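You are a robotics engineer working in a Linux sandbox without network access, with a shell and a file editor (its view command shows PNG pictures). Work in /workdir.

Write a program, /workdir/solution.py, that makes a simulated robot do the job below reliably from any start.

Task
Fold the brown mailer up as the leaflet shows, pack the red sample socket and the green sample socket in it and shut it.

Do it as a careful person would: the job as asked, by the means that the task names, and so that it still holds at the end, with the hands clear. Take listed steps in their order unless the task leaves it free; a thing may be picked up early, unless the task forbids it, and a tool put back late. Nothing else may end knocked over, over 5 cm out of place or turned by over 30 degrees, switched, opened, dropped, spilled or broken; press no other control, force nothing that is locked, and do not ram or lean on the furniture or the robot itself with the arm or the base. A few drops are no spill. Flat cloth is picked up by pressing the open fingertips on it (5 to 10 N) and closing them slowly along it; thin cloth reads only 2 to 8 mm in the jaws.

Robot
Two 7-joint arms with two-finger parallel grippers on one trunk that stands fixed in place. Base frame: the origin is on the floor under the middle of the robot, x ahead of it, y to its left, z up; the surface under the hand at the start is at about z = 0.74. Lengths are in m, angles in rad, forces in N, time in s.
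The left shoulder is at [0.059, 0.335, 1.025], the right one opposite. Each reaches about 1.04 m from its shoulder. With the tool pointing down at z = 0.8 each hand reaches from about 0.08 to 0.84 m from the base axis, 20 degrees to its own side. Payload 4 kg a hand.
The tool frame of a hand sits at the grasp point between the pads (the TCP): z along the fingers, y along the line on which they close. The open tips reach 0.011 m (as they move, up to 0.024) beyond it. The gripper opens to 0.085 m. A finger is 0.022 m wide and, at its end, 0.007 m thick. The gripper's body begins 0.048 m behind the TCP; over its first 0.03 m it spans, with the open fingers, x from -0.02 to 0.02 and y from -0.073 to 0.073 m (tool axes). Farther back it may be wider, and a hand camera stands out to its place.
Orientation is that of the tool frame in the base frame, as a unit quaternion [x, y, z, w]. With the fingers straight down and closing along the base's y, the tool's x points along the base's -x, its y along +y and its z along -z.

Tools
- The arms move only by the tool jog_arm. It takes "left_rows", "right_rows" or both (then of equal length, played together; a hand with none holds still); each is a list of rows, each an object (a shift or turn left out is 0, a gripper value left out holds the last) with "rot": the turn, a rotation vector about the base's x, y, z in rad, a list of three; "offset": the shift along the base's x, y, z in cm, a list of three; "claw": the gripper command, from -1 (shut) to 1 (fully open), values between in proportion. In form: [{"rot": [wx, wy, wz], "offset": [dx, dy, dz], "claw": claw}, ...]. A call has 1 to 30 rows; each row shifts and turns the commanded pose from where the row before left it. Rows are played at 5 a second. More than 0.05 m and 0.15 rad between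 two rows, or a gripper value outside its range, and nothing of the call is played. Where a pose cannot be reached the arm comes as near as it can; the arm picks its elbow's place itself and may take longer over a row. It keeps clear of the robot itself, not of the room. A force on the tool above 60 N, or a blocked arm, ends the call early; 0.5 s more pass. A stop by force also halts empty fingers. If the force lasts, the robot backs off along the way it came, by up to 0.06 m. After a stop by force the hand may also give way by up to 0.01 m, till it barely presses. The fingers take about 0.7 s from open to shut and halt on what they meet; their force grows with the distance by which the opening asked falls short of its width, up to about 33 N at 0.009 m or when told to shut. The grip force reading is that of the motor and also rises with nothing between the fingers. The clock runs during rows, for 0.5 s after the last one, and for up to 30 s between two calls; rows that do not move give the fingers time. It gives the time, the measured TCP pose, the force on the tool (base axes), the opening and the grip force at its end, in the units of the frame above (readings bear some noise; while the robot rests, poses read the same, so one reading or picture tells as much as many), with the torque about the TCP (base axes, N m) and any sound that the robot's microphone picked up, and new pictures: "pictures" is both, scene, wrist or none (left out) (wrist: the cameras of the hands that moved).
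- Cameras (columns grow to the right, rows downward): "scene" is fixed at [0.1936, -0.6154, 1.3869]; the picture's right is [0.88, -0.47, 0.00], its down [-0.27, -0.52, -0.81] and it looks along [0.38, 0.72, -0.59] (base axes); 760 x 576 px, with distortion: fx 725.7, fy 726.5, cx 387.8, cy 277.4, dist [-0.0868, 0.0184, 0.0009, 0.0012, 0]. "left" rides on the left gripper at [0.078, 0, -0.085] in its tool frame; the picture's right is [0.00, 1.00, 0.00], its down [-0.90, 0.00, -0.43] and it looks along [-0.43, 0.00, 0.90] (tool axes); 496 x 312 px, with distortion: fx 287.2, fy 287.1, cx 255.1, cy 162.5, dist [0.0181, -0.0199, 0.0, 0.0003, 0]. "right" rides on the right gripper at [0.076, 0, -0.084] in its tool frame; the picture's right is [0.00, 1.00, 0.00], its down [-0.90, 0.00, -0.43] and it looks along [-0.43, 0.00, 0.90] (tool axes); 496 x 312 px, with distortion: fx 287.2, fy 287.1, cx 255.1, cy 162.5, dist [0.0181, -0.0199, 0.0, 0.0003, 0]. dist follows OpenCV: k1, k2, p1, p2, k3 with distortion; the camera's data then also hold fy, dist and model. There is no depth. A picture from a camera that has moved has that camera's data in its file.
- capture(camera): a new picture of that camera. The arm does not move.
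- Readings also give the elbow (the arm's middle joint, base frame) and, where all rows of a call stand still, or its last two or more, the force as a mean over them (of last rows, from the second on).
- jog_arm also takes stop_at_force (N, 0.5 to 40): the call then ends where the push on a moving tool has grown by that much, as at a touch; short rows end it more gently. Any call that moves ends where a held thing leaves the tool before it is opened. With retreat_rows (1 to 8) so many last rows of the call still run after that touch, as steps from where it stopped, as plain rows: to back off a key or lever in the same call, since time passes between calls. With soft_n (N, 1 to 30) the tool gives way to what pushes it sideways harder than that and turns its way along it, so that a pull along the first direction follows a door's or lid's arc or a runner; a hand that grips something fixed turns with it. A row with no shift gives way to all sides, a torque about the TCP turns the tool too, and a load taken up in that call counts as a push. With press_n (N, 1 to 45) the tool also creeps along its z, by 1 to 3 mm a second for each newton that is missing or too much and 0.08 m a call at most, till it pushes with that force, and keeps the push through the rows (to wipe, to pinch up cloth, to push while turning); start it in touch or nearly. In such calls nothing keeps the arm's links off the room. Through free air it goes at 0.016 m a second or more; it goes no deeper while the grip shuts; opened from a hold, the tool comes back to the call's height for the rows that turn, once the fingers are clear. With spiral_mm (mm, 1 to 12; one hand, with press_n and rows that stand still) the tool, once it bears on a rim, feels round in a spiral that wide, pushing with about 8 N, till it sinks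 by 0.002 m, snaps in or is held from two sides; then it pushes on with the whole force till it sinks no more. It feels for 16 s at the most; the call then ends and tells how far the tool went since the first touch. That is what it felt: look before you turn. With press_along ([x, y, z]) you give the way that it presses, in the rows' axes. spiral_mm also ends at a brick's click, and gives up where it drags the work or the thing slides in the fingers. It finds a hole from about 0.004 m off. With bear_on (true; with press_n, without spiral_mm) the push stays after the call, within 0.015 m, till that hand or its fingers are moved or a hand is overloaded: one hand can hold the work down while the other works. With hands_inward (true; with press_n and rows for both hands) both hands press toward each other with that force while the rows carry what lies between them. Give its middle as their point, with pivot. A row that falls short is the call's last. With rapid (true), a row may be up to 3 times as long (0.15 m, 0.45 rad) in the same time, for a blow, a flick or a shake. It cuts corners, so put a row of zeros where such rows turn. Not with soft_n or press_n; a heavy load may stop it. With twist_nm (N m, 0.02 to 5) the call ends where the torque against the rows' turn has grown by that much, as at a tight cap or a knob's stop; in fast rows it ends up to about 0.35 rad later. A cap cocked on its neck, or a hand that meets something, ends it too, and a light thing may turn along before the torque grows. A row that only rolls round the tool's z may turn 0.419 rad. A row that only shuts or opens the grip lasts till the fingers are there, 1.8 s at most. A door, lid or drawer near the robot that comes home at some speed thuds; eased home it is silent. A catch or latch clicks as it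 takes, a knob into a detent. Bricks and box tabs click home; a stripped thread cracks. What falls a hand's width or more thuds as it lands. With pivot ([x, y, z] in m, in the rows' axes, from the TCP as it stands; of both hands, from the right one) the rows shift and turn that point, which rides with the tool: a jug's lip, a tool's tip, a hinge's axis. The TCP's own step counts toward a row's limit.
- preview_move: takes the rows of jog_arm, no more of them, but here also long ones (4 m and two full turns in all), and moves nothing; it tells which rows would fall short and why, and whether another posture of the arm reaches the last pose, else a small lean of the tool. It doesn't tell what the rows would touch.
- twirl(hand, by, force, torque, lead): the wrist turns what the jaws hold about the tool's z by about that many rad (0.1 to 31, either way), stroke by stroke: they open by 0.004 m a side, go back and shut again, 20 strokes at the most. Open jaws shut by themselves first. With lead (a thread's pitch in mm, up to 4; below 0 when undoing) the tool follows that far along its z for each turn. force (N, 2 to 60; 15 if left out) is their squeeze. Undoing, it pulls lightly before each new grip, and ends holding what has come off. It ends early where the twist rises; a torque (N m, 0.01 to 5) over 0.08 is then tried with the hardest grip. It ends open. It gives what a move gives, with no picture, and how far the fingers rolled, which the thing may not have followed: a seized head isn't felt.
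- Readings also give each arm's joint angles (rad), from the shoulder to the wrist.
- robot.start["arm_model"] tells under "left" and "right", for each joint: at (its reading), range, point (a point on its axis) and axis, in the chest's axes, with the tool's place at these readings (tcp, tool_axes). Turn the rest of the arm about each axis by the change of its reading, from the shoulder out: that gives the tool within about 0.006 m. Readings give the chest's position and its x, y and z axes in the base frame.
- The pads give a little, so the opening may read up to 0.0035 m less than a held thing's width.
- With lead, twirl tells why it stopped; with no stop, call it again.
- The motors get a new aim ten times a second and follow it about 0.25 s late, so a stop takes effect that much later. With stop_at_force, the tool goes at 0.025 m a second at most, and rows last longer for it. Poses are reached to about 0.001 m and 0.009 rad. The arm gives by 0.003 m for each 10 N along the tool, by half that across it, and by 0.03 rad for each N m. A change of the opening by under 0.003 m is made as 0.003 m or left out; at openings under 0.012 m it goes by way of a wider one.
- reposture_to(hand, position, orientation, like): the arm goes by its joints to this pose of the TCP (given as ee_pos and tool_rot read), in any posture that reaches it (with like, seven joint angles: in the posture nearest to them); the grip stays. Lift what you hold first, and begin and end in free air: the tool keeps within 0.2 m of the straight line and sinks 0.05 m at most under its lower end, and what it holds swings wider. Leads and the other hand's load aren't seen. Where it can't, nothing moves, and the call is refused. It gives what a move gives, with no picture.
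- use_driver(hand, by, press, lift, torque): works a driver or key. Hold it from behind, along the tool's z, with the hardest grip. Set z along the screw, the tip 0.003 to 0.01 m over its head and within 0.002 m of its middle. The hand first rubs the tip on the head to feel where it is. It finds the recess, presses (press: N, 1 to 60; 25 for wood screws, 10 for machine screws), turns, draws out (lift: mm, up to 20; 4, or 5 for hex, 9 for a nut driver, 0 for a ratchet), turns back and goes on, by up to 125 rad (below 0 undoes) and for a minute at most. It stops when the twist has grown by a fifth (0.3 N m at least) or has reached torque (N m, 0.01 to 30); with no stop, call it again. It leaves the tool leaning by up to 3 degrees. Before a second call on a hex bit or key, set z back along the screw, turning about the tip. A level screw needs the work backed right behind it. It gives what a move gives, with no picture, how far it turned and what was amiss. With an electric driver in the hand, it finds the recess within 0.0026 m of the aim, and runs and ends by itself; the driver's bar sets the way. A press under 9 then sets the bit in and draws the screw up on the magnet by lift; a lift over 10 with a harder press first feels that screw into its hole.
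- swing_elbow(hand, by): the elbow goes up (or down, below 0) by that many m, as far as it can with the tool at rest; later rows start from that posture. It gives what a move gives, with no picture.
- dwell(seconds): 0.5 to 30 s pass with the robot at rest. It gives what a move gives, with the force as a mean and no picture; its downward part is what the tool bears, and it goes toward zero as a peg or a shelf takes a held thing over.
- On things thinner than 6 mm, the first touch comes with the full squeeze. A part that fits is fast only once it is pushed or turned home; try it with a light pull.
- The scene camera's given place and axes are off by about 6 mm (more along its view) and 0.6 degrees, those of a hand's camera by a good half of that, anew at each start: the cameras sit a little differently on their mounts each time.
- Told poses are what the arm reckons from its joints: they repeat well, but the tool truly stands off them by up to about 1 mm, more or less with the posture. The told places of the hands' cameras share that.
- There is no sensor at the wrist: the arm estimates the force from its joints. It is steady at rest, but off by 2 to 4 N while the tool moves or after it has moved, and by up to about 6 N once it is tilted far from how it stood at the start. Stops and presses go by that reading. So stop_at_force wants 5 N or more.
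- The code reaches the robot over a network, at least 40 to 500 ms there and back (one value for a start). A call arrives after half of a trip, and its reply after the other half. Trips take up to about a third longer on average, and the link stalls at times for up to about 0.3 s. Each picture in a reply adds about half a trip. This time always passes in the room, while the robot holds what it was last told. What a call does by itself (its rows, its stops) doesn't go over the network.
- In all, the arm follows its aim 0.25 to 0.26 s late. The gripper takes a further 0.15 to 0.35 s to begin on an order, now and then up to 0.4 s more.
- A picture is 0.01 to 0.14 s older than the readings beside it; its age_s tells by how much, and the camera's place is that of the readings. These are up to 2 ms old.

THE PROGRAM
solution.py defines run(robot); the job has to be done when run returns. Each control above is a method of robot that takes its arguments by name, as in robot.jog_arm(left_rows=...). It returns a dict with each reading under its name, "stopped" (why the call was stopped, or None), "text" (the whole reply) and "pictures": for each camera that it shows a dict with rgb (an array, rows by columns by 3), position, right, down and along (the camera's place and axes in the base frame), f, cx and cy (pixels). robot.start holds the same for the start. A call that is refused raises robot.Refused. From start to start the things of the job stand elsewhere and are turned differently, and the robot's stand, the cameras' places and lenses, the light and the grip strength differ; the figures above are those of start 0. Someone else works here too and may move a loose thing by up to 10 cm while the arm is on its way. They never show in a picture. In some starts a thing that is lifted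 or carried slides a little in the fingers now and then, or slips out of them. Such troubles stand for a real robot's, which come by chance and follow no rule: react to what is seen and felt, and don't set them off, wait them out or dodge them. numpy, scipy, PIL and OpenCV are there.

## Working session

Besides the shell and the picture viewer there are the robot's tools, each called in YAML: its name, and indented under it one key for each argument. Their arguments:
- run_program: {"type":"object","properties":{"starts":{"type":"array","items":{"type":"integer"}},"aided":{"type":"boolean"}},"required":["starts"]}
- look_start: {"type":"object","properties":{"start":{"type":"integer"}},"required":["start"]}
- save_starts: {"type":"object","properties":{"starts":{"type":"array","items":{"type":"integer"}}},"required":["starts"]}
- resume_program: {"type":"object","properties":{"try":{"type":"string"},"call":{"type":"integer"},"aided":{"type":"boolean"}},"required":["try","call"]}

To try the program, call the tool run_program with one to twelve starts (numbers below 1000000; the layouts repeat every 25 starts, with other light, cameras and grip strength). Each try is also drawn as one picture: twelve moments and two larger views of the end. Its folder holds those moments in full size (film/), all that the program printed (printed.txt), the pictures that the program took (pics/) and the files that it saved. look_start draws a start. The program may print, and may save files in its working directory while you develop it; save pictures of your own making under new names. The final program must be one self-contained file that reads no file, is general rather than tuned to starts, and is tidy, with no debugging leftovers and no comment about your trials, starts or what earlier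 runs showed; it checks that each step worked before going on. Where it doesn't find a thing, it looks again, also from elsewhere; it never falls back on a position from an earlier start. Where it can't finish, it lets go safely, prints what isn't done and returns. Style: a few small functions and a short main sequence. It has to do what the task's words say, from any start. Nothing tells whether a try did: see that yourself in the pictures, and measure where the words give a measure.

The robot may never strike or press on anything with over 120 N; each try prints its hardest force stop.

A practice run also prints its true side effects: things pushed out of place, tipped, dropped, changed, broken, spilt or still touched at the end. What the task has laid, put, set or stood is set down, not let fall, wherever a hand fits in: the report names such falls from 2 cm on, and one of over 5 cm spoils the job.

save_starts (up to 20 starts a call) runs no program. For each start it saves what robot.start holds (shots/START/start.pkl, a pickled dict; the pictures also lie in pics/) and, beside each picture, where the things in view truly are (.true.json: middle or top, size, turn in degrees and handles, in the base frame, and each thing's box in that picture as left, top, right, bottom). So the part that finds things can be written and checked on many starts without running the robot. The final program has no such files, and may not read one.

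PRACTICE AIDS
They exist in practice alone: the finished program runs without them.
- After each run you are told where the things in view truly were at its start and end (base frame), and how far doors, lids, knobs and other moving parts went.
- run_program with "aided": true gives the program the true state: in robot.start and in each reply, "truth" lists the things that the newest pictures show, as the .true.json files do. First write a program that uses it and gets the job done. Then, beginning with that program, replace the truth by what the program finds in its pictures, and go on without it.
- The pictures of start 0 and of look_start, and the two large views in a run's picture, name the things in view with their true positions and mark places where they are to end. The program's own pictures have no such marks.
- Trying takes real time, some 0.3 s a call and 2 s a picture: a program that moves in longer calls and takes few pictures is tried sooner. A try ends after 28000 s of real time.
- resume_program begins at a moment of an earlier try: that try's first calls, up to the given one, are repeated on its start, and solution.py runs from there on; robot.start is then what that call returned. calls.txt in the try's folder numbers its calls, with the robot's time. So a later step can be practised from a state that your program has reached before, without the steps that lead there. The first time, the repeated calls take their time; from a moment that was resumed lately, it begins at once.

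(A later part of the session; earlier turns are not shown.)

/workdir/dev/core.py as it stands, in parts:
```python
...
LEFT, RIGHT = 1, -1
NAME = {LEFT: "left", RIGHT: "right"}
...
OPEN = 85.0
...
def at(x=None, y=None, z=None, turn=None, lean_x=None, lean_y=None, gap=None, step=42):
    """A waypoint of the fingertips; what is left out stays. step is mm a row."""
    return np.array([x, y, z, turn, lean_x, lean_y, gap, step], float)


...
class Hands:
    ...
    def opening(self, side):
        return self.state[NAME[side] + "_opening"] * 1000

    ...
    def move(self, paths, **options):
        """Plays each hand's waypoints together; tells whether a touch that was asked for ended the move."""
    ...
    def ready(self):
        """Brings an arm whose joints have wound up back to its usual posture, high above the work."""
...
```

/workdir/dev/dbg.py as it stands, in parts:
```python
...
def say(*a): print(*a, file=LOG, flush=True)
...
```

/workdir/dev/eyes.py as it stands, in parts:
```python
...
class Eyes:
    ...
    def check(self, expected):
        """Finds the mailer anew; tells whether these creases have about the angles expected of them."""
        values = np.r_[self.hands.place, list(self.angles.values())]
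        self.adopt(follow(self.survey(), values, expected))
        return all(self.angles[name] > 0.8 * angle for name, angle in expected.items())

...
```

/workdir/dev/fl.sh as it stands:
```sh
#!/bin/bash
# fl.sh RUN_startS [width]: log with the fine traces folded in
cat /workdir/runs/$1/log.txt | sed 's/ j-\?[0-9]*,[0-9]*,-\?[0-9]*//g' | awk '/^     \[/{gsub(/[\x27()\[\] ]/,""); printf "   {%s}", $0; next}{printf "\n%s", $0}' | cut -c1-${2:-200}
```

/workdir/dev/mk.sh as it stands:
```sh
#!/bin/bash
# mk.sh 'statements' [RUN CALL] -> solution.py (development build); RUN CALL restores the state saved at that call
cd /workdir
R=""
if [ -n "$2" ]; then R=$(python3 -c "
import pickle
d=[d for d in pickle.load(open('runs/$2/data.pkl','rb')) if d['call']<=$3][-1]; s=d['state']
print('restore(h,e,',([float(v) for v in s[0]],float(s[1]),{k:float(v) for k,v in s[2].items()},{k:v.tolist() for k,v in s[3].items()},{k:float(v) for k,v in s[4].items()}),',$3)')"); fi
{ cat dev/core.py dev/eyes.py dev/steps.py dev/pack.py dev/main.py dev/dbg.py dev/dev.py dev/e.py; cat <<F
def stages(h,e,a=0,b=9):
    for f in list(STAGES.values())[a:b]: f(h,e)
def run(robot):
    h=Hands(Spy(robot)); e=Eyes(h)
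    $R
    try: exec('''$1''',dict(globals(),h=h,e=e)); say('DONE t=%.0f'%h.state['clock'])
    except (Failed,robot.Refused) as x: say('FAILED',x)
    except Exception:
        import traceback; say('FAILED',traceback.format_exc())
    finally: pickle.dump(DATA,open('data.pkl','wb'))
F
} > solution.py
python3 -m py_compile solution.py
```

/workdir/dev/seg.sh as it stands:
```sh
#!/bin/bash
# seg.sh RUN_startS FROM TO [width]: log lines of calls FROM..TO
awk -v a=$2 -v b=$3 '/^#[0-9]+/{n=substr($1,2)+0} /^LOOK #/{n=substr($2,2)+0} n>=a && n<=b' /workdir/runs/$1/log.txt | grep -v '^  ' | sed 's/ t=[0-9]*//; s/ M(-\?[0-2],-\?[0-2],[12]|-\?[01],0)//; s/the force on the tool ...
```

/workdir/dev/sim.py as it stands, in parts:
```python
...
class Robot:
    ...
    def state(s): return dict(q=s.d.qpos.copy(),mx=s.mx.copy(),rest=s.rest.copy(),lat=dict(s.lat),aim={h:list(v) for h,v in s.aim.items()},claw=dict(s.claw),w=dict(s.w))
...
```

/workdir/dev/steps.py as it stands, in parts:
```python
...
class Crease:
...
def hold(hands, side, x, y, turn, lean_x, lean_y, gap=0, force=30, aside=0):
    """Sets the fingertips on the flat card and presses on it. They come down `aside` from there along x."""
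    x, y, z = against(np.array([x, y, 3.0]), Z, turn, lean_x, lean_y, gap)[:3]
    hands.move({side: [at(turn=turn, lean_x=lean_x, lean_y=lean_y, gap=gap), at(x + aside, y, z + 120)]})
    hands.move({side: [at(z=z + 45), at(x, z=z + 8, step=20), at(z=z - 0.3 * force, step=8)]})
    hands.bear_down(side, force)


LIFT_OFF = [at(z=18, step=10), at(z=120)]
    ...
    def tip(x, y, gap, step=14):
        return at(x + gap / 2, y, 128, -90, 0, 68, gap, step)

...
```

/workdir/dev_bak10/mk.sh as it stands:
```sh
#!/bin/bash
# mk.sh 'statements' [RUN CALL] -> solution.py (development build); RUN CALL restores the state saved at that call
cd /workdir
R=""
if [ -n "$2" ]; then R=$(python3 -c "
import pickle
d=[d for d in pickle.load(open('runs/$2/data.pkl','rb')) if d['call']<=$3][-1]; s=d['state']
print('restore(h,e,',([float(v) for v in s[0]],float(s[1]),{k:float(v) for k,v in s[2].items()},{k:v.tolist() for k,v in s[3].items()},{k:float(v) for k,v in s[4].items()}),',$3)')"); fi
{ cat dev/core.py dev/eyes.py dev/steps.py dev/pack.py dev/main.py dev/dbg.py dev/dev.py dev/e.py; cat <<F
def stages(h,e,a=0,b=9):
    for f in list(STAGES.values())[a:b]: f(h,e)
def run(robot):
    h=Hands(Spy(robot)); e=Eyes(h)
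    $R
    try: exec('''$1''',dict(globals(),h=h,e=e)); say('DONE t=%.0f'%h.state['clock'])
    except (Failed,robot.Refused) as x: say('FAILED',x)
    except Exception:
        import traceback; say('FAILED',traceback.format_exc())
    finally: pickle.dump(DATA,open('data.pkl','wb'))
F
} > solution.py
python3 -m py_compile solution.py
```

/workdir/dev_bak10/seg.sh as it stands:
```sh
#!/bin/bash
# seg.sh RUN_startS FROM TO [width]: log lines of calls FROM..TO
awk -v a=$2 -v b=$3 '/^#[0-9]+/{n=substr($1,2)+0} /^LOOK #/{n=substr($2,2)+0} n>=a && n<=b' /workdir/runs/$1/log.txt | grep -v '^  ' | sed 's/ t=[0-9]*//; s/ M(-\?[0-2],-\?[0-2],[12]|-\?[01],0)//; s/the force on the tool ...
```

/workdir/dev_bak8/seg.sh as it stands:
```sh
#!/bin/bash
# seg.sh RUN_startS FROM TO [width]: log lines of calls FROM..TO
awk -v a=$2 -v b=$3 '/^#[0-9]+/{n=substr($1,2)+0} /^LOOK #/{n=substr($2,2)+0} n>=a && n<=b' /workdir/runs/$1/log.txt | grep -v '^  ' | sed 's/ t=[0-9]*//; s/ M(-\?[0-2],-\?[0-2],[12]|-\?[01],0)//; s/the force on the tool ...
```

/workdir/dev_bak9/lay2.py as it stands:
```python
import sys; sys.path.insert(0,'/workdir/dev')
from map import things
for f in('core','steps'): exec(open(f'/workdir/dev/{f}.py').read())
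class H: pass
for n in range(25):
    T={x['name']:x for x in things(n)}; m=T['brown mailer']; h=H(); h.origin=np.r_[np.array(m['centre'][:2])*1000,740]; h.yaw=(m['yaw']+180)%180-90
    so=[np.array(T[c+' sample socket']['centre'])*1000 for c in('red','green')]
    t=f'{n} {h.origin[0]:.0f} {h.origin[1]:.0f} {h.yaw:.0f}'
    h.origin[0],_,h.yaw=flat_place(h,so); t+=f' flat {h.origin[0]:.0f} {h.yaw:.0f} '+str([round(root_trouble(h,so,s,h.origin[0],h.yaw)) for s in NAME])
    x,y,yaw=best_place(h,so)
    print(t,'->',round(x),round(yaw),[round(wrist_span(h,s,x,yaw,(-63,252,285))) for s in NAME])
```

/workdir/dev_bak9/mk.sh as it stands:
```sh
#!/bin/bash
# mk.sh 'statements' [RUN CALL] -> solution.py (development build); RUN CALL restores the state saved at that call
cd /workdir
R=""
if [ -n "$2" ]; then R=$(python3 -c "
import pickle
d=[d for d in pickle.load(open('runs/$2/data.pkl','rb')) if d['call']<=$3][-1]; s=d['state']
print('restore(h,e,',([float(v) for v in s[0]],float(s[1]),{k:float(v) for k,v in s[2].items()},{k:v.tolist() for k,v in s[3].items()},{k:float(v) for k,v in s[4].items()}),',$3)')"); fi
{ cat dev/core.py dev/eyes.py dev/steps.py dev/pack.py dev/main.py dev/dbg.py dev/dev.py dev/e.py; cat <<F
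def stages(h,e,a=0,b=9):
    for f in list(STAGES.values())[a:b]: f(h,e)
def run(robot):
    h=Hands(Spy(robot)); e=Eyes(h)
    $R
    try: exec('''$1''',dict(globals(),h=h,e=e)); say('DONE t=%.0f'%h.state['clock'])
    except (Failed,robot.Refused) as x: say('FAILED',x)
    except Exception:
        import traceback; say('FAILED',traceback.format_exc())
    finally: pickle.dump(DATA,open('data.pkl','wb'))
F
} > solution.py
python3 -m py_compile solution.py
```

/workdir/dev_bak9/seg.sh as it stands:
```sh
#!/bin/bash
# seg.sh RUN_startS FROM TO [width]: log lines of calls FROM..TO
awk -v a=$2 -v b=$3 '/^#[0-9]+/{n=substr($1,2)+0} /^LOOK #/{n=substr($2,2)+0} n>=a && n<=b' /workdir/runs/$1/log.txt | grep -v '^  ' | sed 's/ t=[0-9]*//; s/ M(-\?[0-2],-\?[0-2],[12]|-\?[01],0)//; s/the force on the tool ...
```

View /workdir/runs/048_start178/film.png

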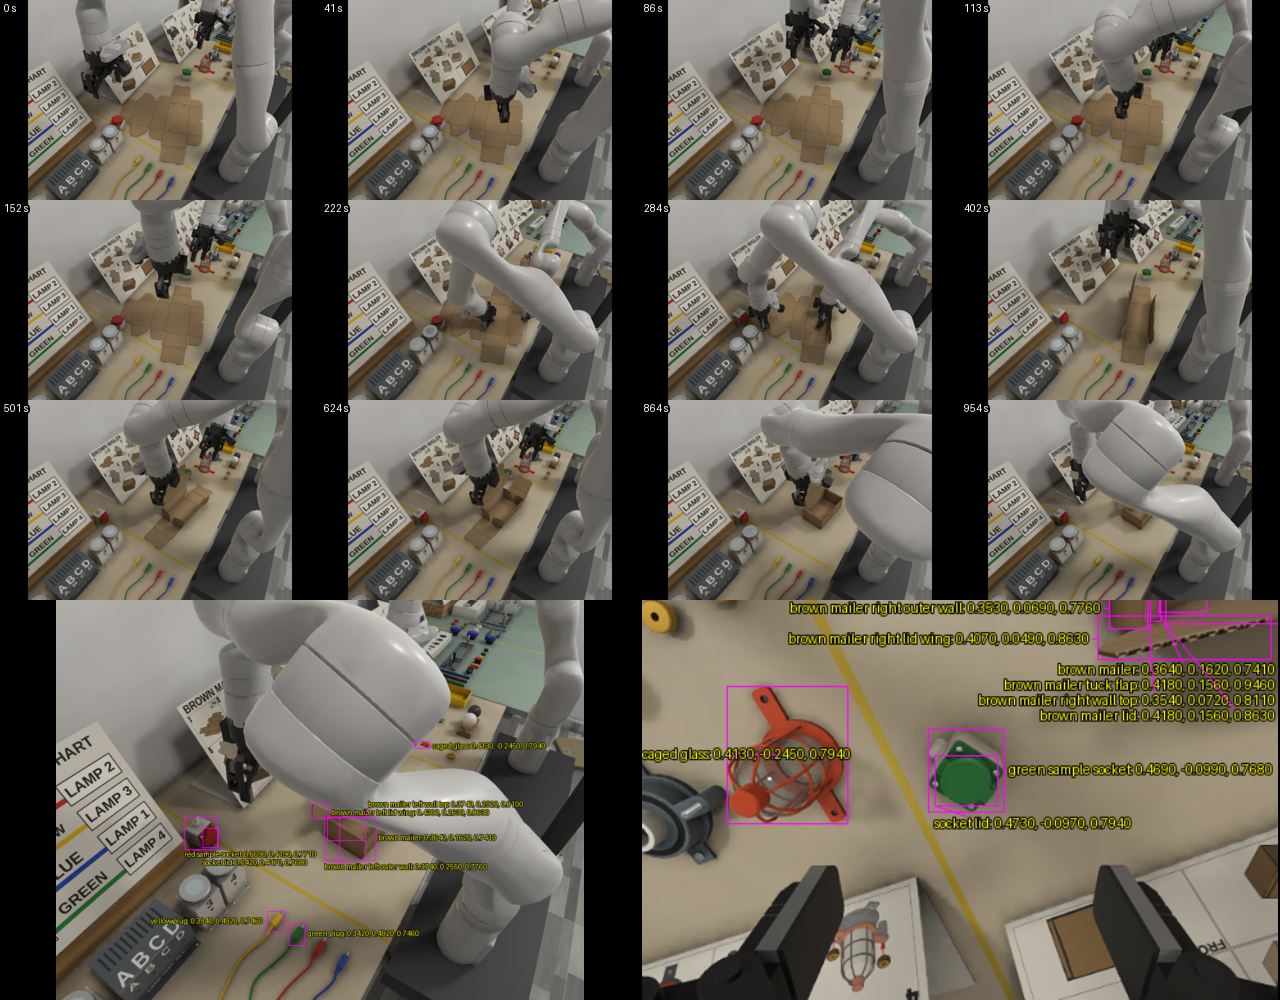

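```bash
cd /workdir; dev/seg.sh 048_start178 94 135 170; echo; dev/seg.sh 048_start193 12 46 150; grep -l drag_flat runs/*/log.txt
```

```text
LOOK #94 front R (365,206,23) e(-0,-0,0.1) front=85/86 [85,0,0]
#95  l(-8,152,340) F(2,-1,-0) j32,79,164 
#97  l(-10,189,359) F(1,-1,-0) j-24,87,149 
NOTE reposture [12, -10, 36, 126, -16, 63, 175] [24, 28, -20, 83, -10, 63, -26]
#98 _back_wa l(237,102,12) F(0,-1,1) j-23,42,123 
#100  r(-4,-10,125) F(-3,-1,-0) j-47,67,110 
#101  r(-5,-11,4) F(-7,4,19) j-41,55,102 
#102 down r(-5,-11,4) F(-10,7,30) j-41,55,102 
#103 down r(-5,-11,4) F(-11,7,33) j-41,55,102 
#104 p l(225,104,-1) F(10,-0,4) j-21,37,121 
#105 p l(199,105,78) F(5,2,0) j-27,46,123 back=14 Lwing=11 lid=25 
#106 p l(237,104,1) F(-1,1,0) j-23,41,123 back=-0 Lwing=-0 lid=5 
#107 _back_wa l(52,105,142) F(2,-1,-0) j-68,34,154 back=86 Lwing=7 lid=18 
#108 wait 
#109 _back_wa l(196,180,230) F(1,-0,-0) j-57,65,155 back=41 Lwing=1 lid=8 
#110 _back_wa r(-5,-10,119) F(-2,-1,-2) j-48,67,109 
#111  l(-10,150,250) F(1,-1,0) j-114,60,162 r(-10,149,249) F(-0,0,-1) j-66,68,124 
#114  l(-10,150,250) F(-0,-1,0) j-125,62,-2 r(-10,150,249) F(-4,-0,1) j-20,65,-24 
LOOK #116 raise_back L (365,207,23) e(-0,0,0.7) back=42/? [86,42,6]
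#117  l(-13,149,340) F(2,-1,-1) j-133,78,-17 
#119  l(-11,191,359) F(2,-0,1) j-24,87,150 
NOTE reposture [-150, 10, -125, 125, -13, 62, -2] [24, 30, -20, 81, -10, 65, -24]
#120 e_back_w l(250,11,231) F(2,-0,-1) j-31,70,131 
#121  r(-1,195,124) F(-2,-2,1) j-59,58,128 
#122  r(0,195,3) F(-7,1,17) j-50,43,124 
#123 down r(0,195,3) F(-10,3,27) j-50,43,124 
#125 e_back_w l(19,6,45) F(1,-1,2) j-32,25,114 back=137 Lbe=-3 Rbe=-3 
#126 e_back_w l(14,6,38) F(10,5,24) j-31,21,112 back=144 Lbe=-11 Rbe=-11 
#127 wait back=149 front=76 Lbe=-30 lid=4 Rbe=-30 
#128 e_back_w l(131,200,240) F(1,0,-1) j-34,66,160 back=88 lid=9 Rbe=-13 
#129 e_back_w r(0,196,121) F(-3,-1,-0) j-58,57,128 
#130  l(-10,149,250) F(2,0,-2) j-111,60,140 r(-11,149,249) F(-2,-0,0) j-65,67,125 Lbe=-13 
#133  l(-11,151,249) F(1,0,-1) j-125,63,-1 r(-9,151,250) F(-3,-1,0) j-19,65,-25 
LOOK #135 crease_back L (364,207,23) e(-0,-0,0.2) back=87/? [76,87,12]

#12  l(-11,150,249) F(-0,0,-0) j-78,64,175 r(-10,150,250) F(0,-1,1) j-14,46,122 
LOOK #14 flat (303,87,-11) e(-0,-1,-0.4) [0,0,0]
#15  l(101,230,250) F(-0,1,1) j-60,71,148 r(100,230,250) F(-1,1,1) j-8,65,123 
#18  l(100,230,250) F(0,1,1) j-61,71,148 r(100,230,251) F(-0,1,1) j-8,65,122 
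#21  l(59,261,250) F(1,0,2) j-22,66,-3 r(60,259,250) F(3,1,0) j-1,64,-52 
#24  l(-59,300,250) F(2,1,2) j-8,62,175 r(-60,301,251) F(0,-0,1) j-7,73,100 
#27  l(180,150,250) F(0,1,0) j-17,71,174 r(181,150,250) F(-0,0,0) j11,56,149 
#30  r(179,150,340) F(0,1,2) j10,71,142 
NOTE reposture [-8, 26, -17, 86, -13, 71, 174] [27, 15, 11, 102, -25, 56, 149]
#33  r(-0,0,124) F(-1,-0,2) j-20,54,-83 
#34  r(0,1,3) F(-1,3,9) j-15,37,-86 
#35 down r(0,1,3) F(-2,4,15) j-15,37,-86 
#36 flat r(-2,-2,2) F(-4,1,12) j-16,38,-85 M(-7,1,1|0,0) 
#38  r(1,0,120) F(1,0,0) j-20,54,-81 M(-6,1,1|0,0) 
#38 flat r(1,0,120) F(1,0,0) j-20,54,-81 M(-6,1,1|0,0) 
#39  l(-10,150,249) F(-1,0,0) j-63,64,175 r(-10,149,250) F(-0,-0,1) j-25,46,-48 M(-6,1,1|0,0) 
#42  l(-10,150,250) F(1,0,1) j-37,66,9 r(-10,151,249) F(0,1,2) j-21,46,127 M(-6,1,1|0,0) 
LOOK #44 drag_flat R (320,88,-11) e(-0,-1,-0.4) [-0,1,-1]
#45  l(18,20,130) F(-0,1,2) j-37,62,-12 
#46  l(18,20,7) F(-3,3,24) j-32,45,-10 
runs/046_start153/log.txt
runs/046_start168/log.txt
runs/048_start178/log.txt
runs/048_start193/log.txt
```

```bash
cd /workdir; cat dev/map.py | head -50; cat dev/lay2.py | head -40
```

```text
import json,glob,numpy as np,cv2,pickle
def things(n):
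    out={}
    for f in glob.glob(f'/workdir/shots/{n}/pics/*.true.json'):
        t=json.load(open(f)); L=t if isinstance(t,list) else t.get('things',t)
        for x in L:
            if 'size' in x and 'centre' in x: out[(x['name'],tuple(np.round(x['centre'],2)))]=x
    return list(out.values())
if __name__=='__main__':
  ims=[]; S=0.26
  for n in range(25):
    im=np.full((230,330,3),255,np.uint8)
    P=lambda p:np.int32(np.c_[165-np.array(p)[:,1]*S,228-np.array(p)[:,0]*S+20])
    for x in things(n):
        c=np.array(x['centre'][:2])*1000; a=np.radians(x['yaw']); u=np.array([np.cos(a),np.sin(a)]); v=np.array([-u[1],u[0]]); s=np.array(x['size'])*500
        col={'red sample socket':(0,0,255),'green sample socket':(0,160,0),'brown mailer':(40,90,160)}.get(x['name'],(120,120,120) if x['foot_top_z'][1]>0.78 else (210,210,210))
        cv2.fillPoly(im,[P([c+i*s[0]*u+j*s[1]*v for i,j in((1,1),(1,-1),(-1,-1),(-1,1))])],col)
        if x['name']=='brown mailer':
            for r in([(-55,-237),(55,-237),(55,237),(-55,237)],[(-123,-140),(220,-140),(290,-77),(290,77),(220,140),(-123,140)]):
                cv2.polylines(im,[P([c+a_*v+b_*u for a_,b_ in r])],True,col,1)
    for s in(1,-1): cv2.circle(im,tuple(P([(59,335*s)])[0].tolist()),3,(0,0,0),-1)
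    cv2.putText(im,str(n),(3,16),0,.6,(0,0,0),2); cv2.rectangle(im,(0,0),(329,229),(0,0,0),1); ims.append(im)
  cv2.imwrite('/workdir/v/a.png',np.vstack([np.hstack(ims[i:i+5]) for i in range(0,25,5)]))
import sys,time; sys.path.insert(0,'/workdir/dev')
from map import things
for f in('core','steps'): exec(open(f'/workdir/dev/{f}.py').read())
for n in range(25):
    T={x['name']:x for x in things(n)}; m=T['brown mailer']; p=np.r_[np.array(m['centre'][:2])*1000,(m['yaw']+180)%180-90]
    so=[np.array(T[c+' sample socket']['centre'])*1000 for c in('red','green')]
    t0=time.time(); f=flat_place(so,p); b=best_place(so,f)
    print(n,p.round(),f.round(),[round(root_trouble(so,s,f)) for s in NAME],b.round(),[round(wrist_span(s,b,(-63,252,285))) for s in NAME],'%.1f'%(time.time()-t0))
```

```bash
cd /workdir; grep -B9 -A1 "drag_flat" runs/046_start153/log.txt | cut -c1-150 | head -60;  grep -B9 "drag_flat" runs/046_start168/log.txt | cut -c1-150 | head -30; python3 dev/lay2.py; ls runs/048_start178/pics | head -20
```

```text
#12  t=40 l(-10,150,250) F(-1,-0,3) j34,63,175 r(-10,150,250) F(2,1,-0) j-22,64,149 M(0,-0,1|0,0) 
LOOK #14 flat (367,206,23) e(0,0,0.6) [0,0,0]
  truth 
  mounts {1: array([-1.2, -3.8, -2.4,  0.2,  0.3, -0.4]), -1: array([-4.3, -0.1, -6.8, -0.2,  0.1, -0. ])}
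  find red 0 (576,405) e(-1.6,-2.0)
  find green 0 (476,-92) e(3.1,1.4)
#15  t=43 l(-9,150,340) F(-0,-0,2) j30,79,165 M(-0,-0,1|-1,0) 
NOTE reposture [9, -9, 34, 126, -17, 63, 175] [23, 30, -22, 82, -9, 64, 149]
#17  t=58 r(-3,24,142) F(1,1,0) j-30,72,-50 M(-0,-0,1|-1,0) right hand out of reach, approached as far as the arm can: row 30 (row 30: the arm would m
STOPPED drag_flat R a hand cannot reach its place
#20 grip85 t=62 r(-3,24,141) F(1,0,0) j-30,72,-50 M(-0,-0,1|-1,0) 
#21 off t=63 r(-3,23,142) F(0,1,0) j-30,72,-50 M(-0,-0,1|-1,0) right hand out of reach, approached as far as the arm can: row 1 (row 1: the arm would 
#22  t=64 r(-3,23,142) F(0,1,0) j-30,72,-50 M(-0,-0,1|-1,0) right hand out of reach, approached as far as the arm can: row 1 (row 1: the arm would mee
NOTE reposture [-21, 17, -47, 80, 12, 88, 155] [45, 50, -30, 63, 24, 72, -50]
#24  t=80 l(-10,150,250) F(-0,-2,0) j-111,59,146 r(-10,151,250) F(0,-0,0) j-50,65,134 M(-0,-0,1|-1,0) 
#27  t=87 l(-9,151,250) F(-0,0,0) j-123,62,-2 r(-10,151,250) F(1,2,1) j-8,66,-19 M(-0,-0,1|-1,0) 
LOOK #29 drag_flat R (367,206,23) e(0,0,0.6) [-1,0,0]
  truth 
#30  t=90 l(-11,151,340) F(1,-1,2) j-133,78,-15 M(-0,-0,1|-1,0) 
NOTE reposture [-148, 10, -123, 124, -13, 62, -2] [32, 28, -8, 81, -17, 66, -19]
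#32  t=104 r(-1,22,142) F(-1,-1,0) j-35,73,-53 M(-0,-0,1|-1,0) right hand out of reach, approached as far as the arm can: row 10 (row 10: the arm woul
STOPPED drag_flat R a hand cannot reach its place
#35 grip85 t=107 r(-1,22,142) F(-1,-1,0) j-35,73,-53 M(-0,-0,1|-1,0) 
#36 off t=108 r(-1,22,151) F(0,2,-0) j-38,75,-54 M(-0,-0,1|-1,0) right hand out of reach, approached as far as the arm can: row 1 (row 1: the arm woul
#37  t=109 r(-1,22,152) F(0,1,-0) j-38,75,-54 M(-0,-0,1|-1,0) right hand out of reach, approached as far as the arm can: row 1 (row 1: the arm would m
NOTE reposture [-21, 17, -47, 80, 12, 88, 155] [42, 52, -38, 62, 30, 75, -54]
#39  t=124 l(-10,150,250) F(-1,0,1) j-111,59,146 r(-10,150,249) F(-1,0,-1) j-50,65,135 M(-0,-0,1|-1,0) 
#42  t=132 l(-10,150,250) F(-1,-1,1) j-124,63,0 r(-10,150,250) F(0,-0,-2) j-8,66,-19 M(-0,-0,1|-1,0) 
LOOK #44 drag_flat R (367,206,23) e(0,0,0.6) [-1,-0,0]
  truth 
#45  t=135 l(-10,150,340) F(0,-1,1) j-133,78,-15 M(-1,-0,1|-1,0) 
NOTE reposture [-151, 9, -124, 124, -14, 63, 0] [31, 28, -8, 81, -17, 66, -19]
#47  t=149 r(-2,22,142) F(-1,2,0) j-43,76,-57 M(-1,-0,1|-1,0) right hand out of reach, approached as far as the arm can: row 9 (row 9: the arm would m
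STOPPED drag_flat R a hand cannot reach its place
#50 grip85 t=152 r(-1,22,142) F(-1,1,-0) j-43,76,-56 M(-1,-0,1|-1,0) 
#51 off t=153 r(-1,22,142) F(-1,1,-0) j-43,76,-56 M(-1,-0,1|-1,0) right hand out of reach, approached as far as the arm can: row 1 (row 1: the arm wou
#52  t=154 r(-1,22,142) F(-1,1,-0) j-43,76,-56 M(-1,-0,1|-1,0) right hand out of reach, approached as far as the arm can: row 1 (row 1: the arm would 
NOTE reposture [-22, 17, -48, 80, 12, 88, 155] [41, 54, -43, 62, 35, 76, -56]
#54  t=170 l(-10,150,250) F(-1,-0,2) j-111,60,146 r(-10,150,250) F(1,1,0) j-51,65,134 M(-1,-0,1|-1,0) 
#57  t=177 l(-10,150,250) F(0,-1,1) j-123,63,-1 r(-10,150,250) F(-1,0,-0) j-8,66,-19 M(-1,-0,1|-1,0) 
LOOK #59 drag_flat R (367,206,23) e(0,0,0.6) [-1,-0,0]
  truth 
#60  t=180 l(-10,151,340) F(-1,-1,1) j-133,78,-15 M(-0,0,1|-1,0) 
NOTE reposture [-148, 10, -123, 124, -13, 63, -1] [32, 29, -8, 81, -17, 66, -19]
#62  t=192 r(-3,30,148) F(-0,1,1) j-3,70,-37 M(-0,0,1|-1,0) right hand out of reach, approached as far as the arm can: row 10 (row 10: the arm would m
STOPPED drag_flat R a hand cannot reach its place
#65 grip85 t=195 r(-3,30,148) F(-0,1,1) j-3,70,-37 M(-0,0,1|-1,0) 
#66 off t=196 r(-3,31,157) F(1,1,-0) j-3,71,-37 M(-0,0,1|-1,0) right hand out of reach, approached as far as the arm can: row 1 (row 1: the arm would 
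#67  t=198 r(-3,31,157) F(1,0,-0) j-3,71,-37 M(-0,0,1|-1,0) right hand out of reach, approached as far as the arm can: row 1 (row 1: the arm would mee
NOTE reposture [-22, 17, -48, 80, 12, 88, 155] [56, 46, -3, 63, 3, 71, -37]
#69  t=212 l(-10,151,250) F(-1,0,1) j-111,59,146 r(-10,150,250) F(1,0,1) j-49,65,135 M(-0,0,1|-1,0) 
#72  t=219 l(-10,150,251) F(-1,-1,1) j-124,63,-1 r(-10,149,251) F(0,-0,-0) j-7,66,-19 M(-0,0,1|-1,0) 
LOOK #74 drag_flat R (367,206,23) e(0,0,0.6) [-1,0,-0]
  truth 
NOTE reposture [-8, 26, -17, 86, -13, 71, 174] [24, 15, 6, 102, -23, 56, 147]
#33  t=72 r(-1,0,124) F(-0,-1,-1) j-20,54,-83 M(-0,1,1|0,0) 
#34  t=74 r(1,0,3) F(-2,2,10) j-16,37,-88 M(-0,1,1|0,0) 
#35 down t=75 r(1,0,3) F(-2,3,13) j-16,37,-88 M(-0,1,1|0,0) 
#36 flat t=76 r(-2,-1,2) F(-6,-0,10) j-16,38,-85 M(-6,1,1|-1,0) 
#38  t=79 r(1,1,121) F(0,-0,-1) j-20,54,-81 M(-6,1,1|-1,0) 
#38 flat t=79 r(1,1,121) F(0,-0,-1) j-20,54,-81 M(-6,1,1|-1,0) 
#39  t=82 l(-10,150,250) F(0,1,0) j-63,64,175 r(-10,149,249) F(0,-0,1) j-25,46,-49 M(-6,1,1|-1,0) 
#42  t=88 l(-10,151,250) F(-0,0,1) j-37,66,8 r(-10,151,250) F(0,-2,2) j-21,46,127 M(-6,1,1|-1,0) 
LOOK #44 drag_flat R (321,88,-11) e(1,-1,0.6) [-0,0,-0]
0 [390.  28.   1.] [390.  28.   1.] [6, 6] [430.  28.   4.] [297, 343] 0.1
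1 [349.  32.  -7.] [349.  32.  -7.] [6, 6] [419.  32.  -4.] [318, 304] 0.1
2 [396.  13. -11.] [396.  13. -11.] [6, 6] [426.  13.  -5.] [333, 300] 0.1
3 [367. 206.  22.] [367. 206.   4.] [5, 22] [377. 115.  -8.] [293, 304] 0.1
4 [327.  96.  -4.] [328.  96.  -4.] [5, 6] [348.  96.   2.] [217, 294] 0.0
5 [395.  37.   4.] [395.  37.   4.] [6, 6] [405.  37.  -2.] [295, 300] 0.0
6 [465.  51.   4.] [465.  51.   4.] [7, 22] [465.  51.   4.] [328, 384] 0.1
7 [419. -62. -12.] [419. -62. -12.] [10, 41] [449. -62.  -6.] [380, 302] 0.1
8 [507.  11.   0.] [507.  11.   6.] [8, 51] [507.  11.   6.] [368, 421] 0.0
9 [451. 112. -15.] [451. 112. -15.] [7, 7] [451. 112.   0.] [330, 382] 0.0
10 [467. -87.   2.] [467. -87.   2.] [19, 7] [467. -87.   2.] [378, 354] 0.1
11 [325.  25.  11.] [326.  25.  11.] [5, 6] [416.  25.  -1.] [304, 309] 0.1
12 [447.  80.  -8.] [447.  80.  -8.] [7, 7] [447.  80.  -8.] [361, 339] 0.0
13 [484. -17. -30.] [484. -17. -27.] [83, 6] [484. -17.  -9.] [413, 333] 0.0
14 [432.  62. -28.] [432.  62. -28.] [7, 6] [432.  62.  -4.] [328, 329] 0.1
15 [436.  19. -15.] [436.  19. -15.] [7, 6] [436.  19.  -6.] [346, 308] 0.0
16 [449. -38.  -4.] [449. -38.  -4.] [7, 6] [449. -38.  -4.] [364, 314] 0.1
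17 [404. -44. -10.] [404. -44. -10.] [7, 6] [424. -44.  -1.] [331, 300] 0.1
18 [303.  88. -11.] [326.  88. -11.] [6, 35] [366.  88.   1.] [239, 301] 0.1
19 [415.  22.   4.] [415.  22.   4.] [120, 7] [435.  22.   4.] [303, 346] 0.1
20 [399.  31.   0.] [399.  31.   0.] [6, 6] [419.  31.   0.] [302, 318] 0.1
21 [488. -19.  14.] [488. -19.  14.] [7, 43] [488. -19.   5.] [361, 393] 0.1
22 [336.  31. -16.] [336.  31. -16.] [6, 5] [416.  31.  -4.] [315, 301] 0.1
23 [493. -79.  15.] [493. -79.  15.] [7, 30] [493. -79.   3.] [394, 384] 0.1
24 [410.  29.  24.] [410.  29.  24.] [5, 18] [430.  29.   3.] [300, 339] 0.1
000_left.json
000_left.png
000_right.json
000_right.png
000_scene.json
000_scene.png
008_left.json
008_left.png
009_right.json
009_right.png
012_left.json
012_left.png
013_right.json
013_right.png
015_left.json
015_left.png
016_right.json
016_right.png
019_left.json
019_left.png
```

```bash
cd /workdir; python3 - <<'E'
import cv2,numpy as np
d='runs/048_start178/pics/'
a=[cv2.imread(d+f) for f in ('012_left.png','013_right.png','015_left.png','016_right.png')]
s=cv2.imread(d+'000_scene.png')
g=np.vstack([np.hstack(a[:2]),np.hstack(a[2:])])
s=cv2.resize(s,(int(760*g.shape[0]/576),g.shape[0]))
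cv2.imwrite('v/a.png',np.hstack([g,s]))
E
```

```text
(no output)
```

View /workdir/v/a.png

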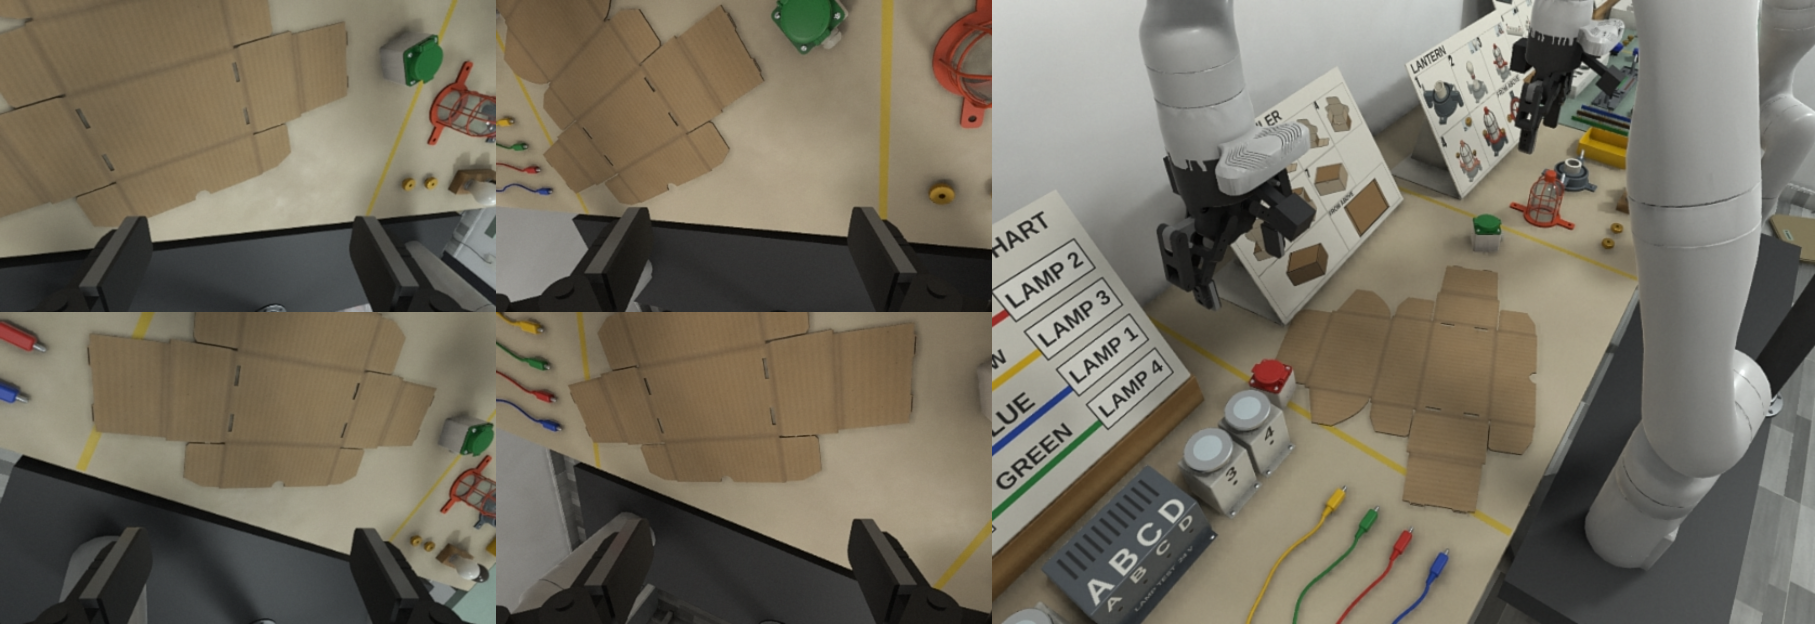

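```bash
cd /workdir; cat >> dev/e.py <<'E'
def mo(h, s): say('      moment', np.array(h.state[NAME[s] + '_moment']).round(2).tolist(), 'tip', h.tip(s), 'open', h.opening(s))
def exp5(h, e):
    p0 = h.place
    for side, force in ((RIGHT, 30), (LEFT, 15)):
        h.place = p0; h.ready()
        hold(h, side, 0, 0, 0, 0, 0, OPEN, force); mo(h, side)
        for d in (-6, -12, -18):
            h.place = p0 + [0, 0, d]; h.move({side: [at(0, 0, turn=0, step=8)]}); mo(h, side)
        for d in (-10, -20):
            h.place = p0 + [0, d, -18]; h.move({side: [at(0, 0, turn=0, step=8)]}); mo(h, side)
        h.move({side: LIFT_OFF}); e.check({}); p0 = h.place
E
dev/mk.sh 'exp5(h,e)' 048_start178 16
```

```text
(no output)
```

resume_program:
  try: "048_start178"
  call: 16
  aided: true

```text
start 178: the program ran to its end; ended at 117 s after 35 calls; force stops 0; side effects: none; picture: runs/054_start178/film.png
truly, at the start (base frame, m): brown mailer middle [0.367, 0.206, 0.741], turned -68.0 degrees; red sample socket middle [0.582, 0.404, 0.768], turned 105.0 degrees; brown mailer inside top [0.371, 0.207, 0.743], turned -68.0 degrees; green sample socket middle [0.469, -0.099, 0.768], turned -56.0 degrees; socket lid middle [0.578, 0.403, 0.794], turned to -0.0 degrees (shut 0.0, open 115.0); socket lid middle [0.473, -0.097, 0.794], turned to -0.0 degrees (shut 0.0, open 115.0); brown mailer right inner wall middle [0.444, 0.018, 0.741], turned to -0.0 degrees (shut 90.0, open 0.0); brown mailer right wall top middle [0.43, 0.052, 0.741], turned to -0.0 degrees (shut 90.0, open 0.0); brown mailer right front ear middle [0.33, 0.067, 0.741], turned to -0.0 degrees (shut 90.0, open 0.0); brown mailer right outer wall middle [0.416, 0.087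, 0.741], turned to 0.0 degrees (shut 90.0, open 0.0); brown mailer left lid wing middle [0.488, 0.372, 0.741], turned to 0.0 degrees (shut 90.0, open 0.0); yellow plug middle [0.394, 0.492, 0.746], turned 90.0 degrees; brown mailer right back ear middle [0.491, 0.134, 0.741], turned to 0.0 degrees (shut 90.0, open 0.0); green plug middle [0.342, 0.492, 0.746], turned 90.0 degrees; brown mailer left back ear middle [0.404, 0.344, 0.741], turned to 0.0 degrees (shut 90.0, open 0.0); caged glass middle [0.413, -0.245, 0.794], turned 0.0 degrees
truly, at the end (base frame, m): brown mailer middle [0.358, 0.187, 0.741], turned -68.0 degrees; red sample socket middle [0.582, 0.404, 0.768], turned 105.0 degrees; brown mailer inside top [0.362, 0.189, 0.743], turned -68.0 degrees; green sample socket middle [0.469, -0.099, 0.768], turned -56.0 degrees; brown mailer left outer wall middle [0.31, 0.306, 0.742], turned to 0.2 degrees (shut 90.0, open 0.0); socket lid middle [0.473, -0.097, 0.794], turned to -0.0 degrees (shut 0.0, open 115.0); brown mailer right front ear middle [0.321, 0.049, 0.742], turned to 0.3 degrees (shut 90.0, open 0.0); brown mailer left wall top middle [0.295, 0.341, 0.742], turned to -0.1 degrees (shut 90.0, open 0.0); brown mailer right wall top middle [0.422, 0.034, 0.742], turned to 0.0 degrees (shut 90.0, open 0.0); brown mailer left back ear middle [0.395, 0.326, 0.742], turned to 0.5 degrees (shut 90.0, open 0.0); brown mailer right outer wall middle [0.407, 0.069, 0.742], turned to 0.0 degrees (shut 90.0, open 0.0); brown mailer left inner wall middle [0.281, 0.375, 0.742], turned to -0.1 degrees (shut 90.0, open 0.0); brown mailer right inner wall middle [0.436, 0.0, 0.742], turned to 0.0 degrees (shut 90.0, open 0.0); brown mailer left front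 ear middle [0.234, 0.259, 0.742], turned to 0.4 degrees (shut 90.0, open 0.0); brown mailer left lid wing middle [0.479, 0.353, 0.742], turned to 0.1 degrees (shut 90.0, open 0.0); brown mailer back wall middle [0.44, 0.221, 0.741], turned to 0.0 degrees (shut 90.0, open 0.0)
truly, parts that move: socket lid turns from 0 (shut) to 115 (open) degrees: -0 at the start, -0 to -0 on the way, -0 at the end; socket lid turns from 0 (shut) to 115 (open) degrees: -0 at the start, -0 to -0 on the way, -0 at the end; brown mailer right inner wall turns from 90 (shut) to 0 (open) degrees: -0 at the start, -0 to -0 on the way, 0 at the end; brown mailer right wall top turns from 90 (shut) to 0 (open) degrees: -0 at the start, -0.1 to -0 on the way, 0 at the end; brown mailer right front ear turns from 90 (shut) to 0 (open) degrees: -0 at the start, -0 to 0.3 on the way, 0.3 at the end; brown mailer right outer wall turns from 90 (shut) to 0 (open) degrees: 0 at the start, 0 to 0.4 on the way, 0 at the end; brown mailer left lid wing turns from 90 (shut) to 0 (open) degrees: 0 at the start, 0 to 0.1 on the way, 0.1 at the end; brown mailer right back ear turns from 90 (shut) to 0 (open) degrees: 0 at the start, 0 to 0.3 on the way, 0.3 at the end
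```

```bash
cd /workdir; dev/fl.sh 054_start178
```

```text
#17  t=43 l(-5,150,341) F(1,-0,-1) M(1,-0,1|-1,0) 
#19  t=50 l(-10,190,359) F(1,1,-0) M(1,-0,1|-1,0) 
NOTE reposture [13, -9, 37, 126, -17, 63, 175] [1, 43, -67, 81, 25, 67, 123]
#20  t=56 r(-0,0,123) F(-3,0,-1) M(1,-0,1|-1,0) 
#21  t=58 r(-1,-0,3) F(-6,3,16) M(1,-0,1|-1,0) 
#22 down t=59 r(-1,-1,3) F(-9,5,25) M(1,-0,1|-1,0) 
#23 down t=60 r(-1,-1,3) F(-10,6,28) M(1,-0,1|-1,0) 
      moment [-0.25, -0.3, 0.23] tip [-0.5 -1.1  2.7 -0.1 -0.3 -0.1 86. ] open 86.0
#24  t=61 r(4,-1,2) F(-4,4,26) M(1,-0,1|5,0) 
      moment [-0.66, -0.65, 0.48] tip [ 3.7 -0.7  2.5 -0.4 -0.6 -0.3 86.8] open 86.8
#25  t=62 r(7,0,2) F(-1,5,21) o87.6 M(1,0,1|11,0) 
      moment [-0.37, -0.77, 0.58] tip [ 6.9  0.2  2.1 -0.5 -0.9  0.  87.6] open 87.6
#26  t=63 r(8,-1,2) F(4,5,20) o88.0 M(1,0,1|17,0) 
      moment [-0.25, -0.55, 0.56] tip [ 7.8 -0.7  1.9 -0.4 -0.8  0.3 88. ] open 88.0
#27  t=64 r(6,-6,2) F(2,-3,17) o87.2 M(-2,8,1|17,0) 
      moment [0.11, -0.5, 0.16] tip [ 6.1 -6.3  1.7 -0.1 -0.7  1.3 87.2] open 87.2
#28  t=65 r(5,-10,2) F(2,-7,17) M(-2,16,1|17,0) 
      moment [0.38, -0.17, 0.0] tip [ 4.9 -9.9  1.7  0.3 -0.8  2.3 86. ] open 86.0
#30  t=68 r(-1,1,121) F(-1,-0,-1) M(-5,11,2|17,0) 
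#30  t=68 r(-1,1,121) F(-1,-0,-1) M(-5,11,2|17,0) 
#31  t=74 l(-10,149,250) F(-0,0,-1) r(-10,150,250) F(-1,1,0) M(-5,11,2|17,0) 
#34  t=81 l(-10,151,250) F(-0,-0,-0) r(-10,150,250) F(-2,1,-0) M(-5,11,2|17,0) 
LOOK #36  (360,197,23) e(-0,1,0.8) [1,1,-1]
  truth 
#37  t=83 l(38,134,340) F(1,1,-0) M(0,-1,2|-1,0) 
#39  t=93 l(-10,190,359) F(1,-1,-0) M(0,-1,2|-1,0) 
NOTE reposture [91, -5, 113, 118, -16, 68, 14] [-2, 29, -61, 97, 15, 53, 110]
#40  t=100 l(1,-0,123) F(2,0,-0) M(0,-1,2|-1,0) 
#41  t=102 l(0,0,3) F(-1,0,11) M(0,-1,1|-1,0) 
      moment [0.13, 0.07, 0.1] tip [ 0.1  0.   2.8  0.  -0.1  0.1 85.6] open 85.6
#42  t=102 l(2,-0,3) F(2,-0,9) M(0,-1,1|5,0) 
      moment [0.12, -0.15, 0.31] tip [ 1.8 -0.4  2.5  0.3 -0.4  0.2 85.6] open 85.6
#43  t=103 l(1,-0,3) F(1,-0,11) M(0,-1,1|11,0) 
      moment [0.19, 0.03, 0.54] tip [ 1.3 -0.2  2.7  0.3 -0.2  0.5 86. ] open 86.0
#44  t=104 l(2,-1,3) F(2,-1,10) M(0,-1,1|17,0) 
      moment [0.24, -0.06, 0.44] tip [ 2.1 -1.1  2.6  0.2 -0.2  0.4 86.4] open 86.4
#45  t=105 l(2,2,3) F(1,5,10) M(-0,6,1|17,0) 
      moment [0.42, 0.11, 0.31] tip [ 1.7  2.3  2.7 -0.  -0.1 -0.5 86. ] open 86.0
#46  t=106 l(1,3,3) F(0,4,11) M(-1,12,1|17,0) 
      moment [0.5, -0.06, 0.12] tip [ 0.8  2.5  2.5 -0.1 -0.3 -0.7 86. ] open 86.0
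#47  t=108 l(-0,-1,121) F(0,0,-1) M(-1,11,1|17,0) 
#48  t=110 l(-10,151,250) F(1,1,-1) r(-10,150,250) F(-1,1,1) M(-1,11,1|17,0) 
#51  t=117 l(-10,150,250) F(1,0,-0) r(-10,150,250) F(-3,0,1) M(-1,11,1|17,0) left hand out of reach, approached as far as the arm can: row 23 (row 23: joint 1, 7 at its end (1 is at the shoulder); sho
FAILED a hand cannot reach its place
```

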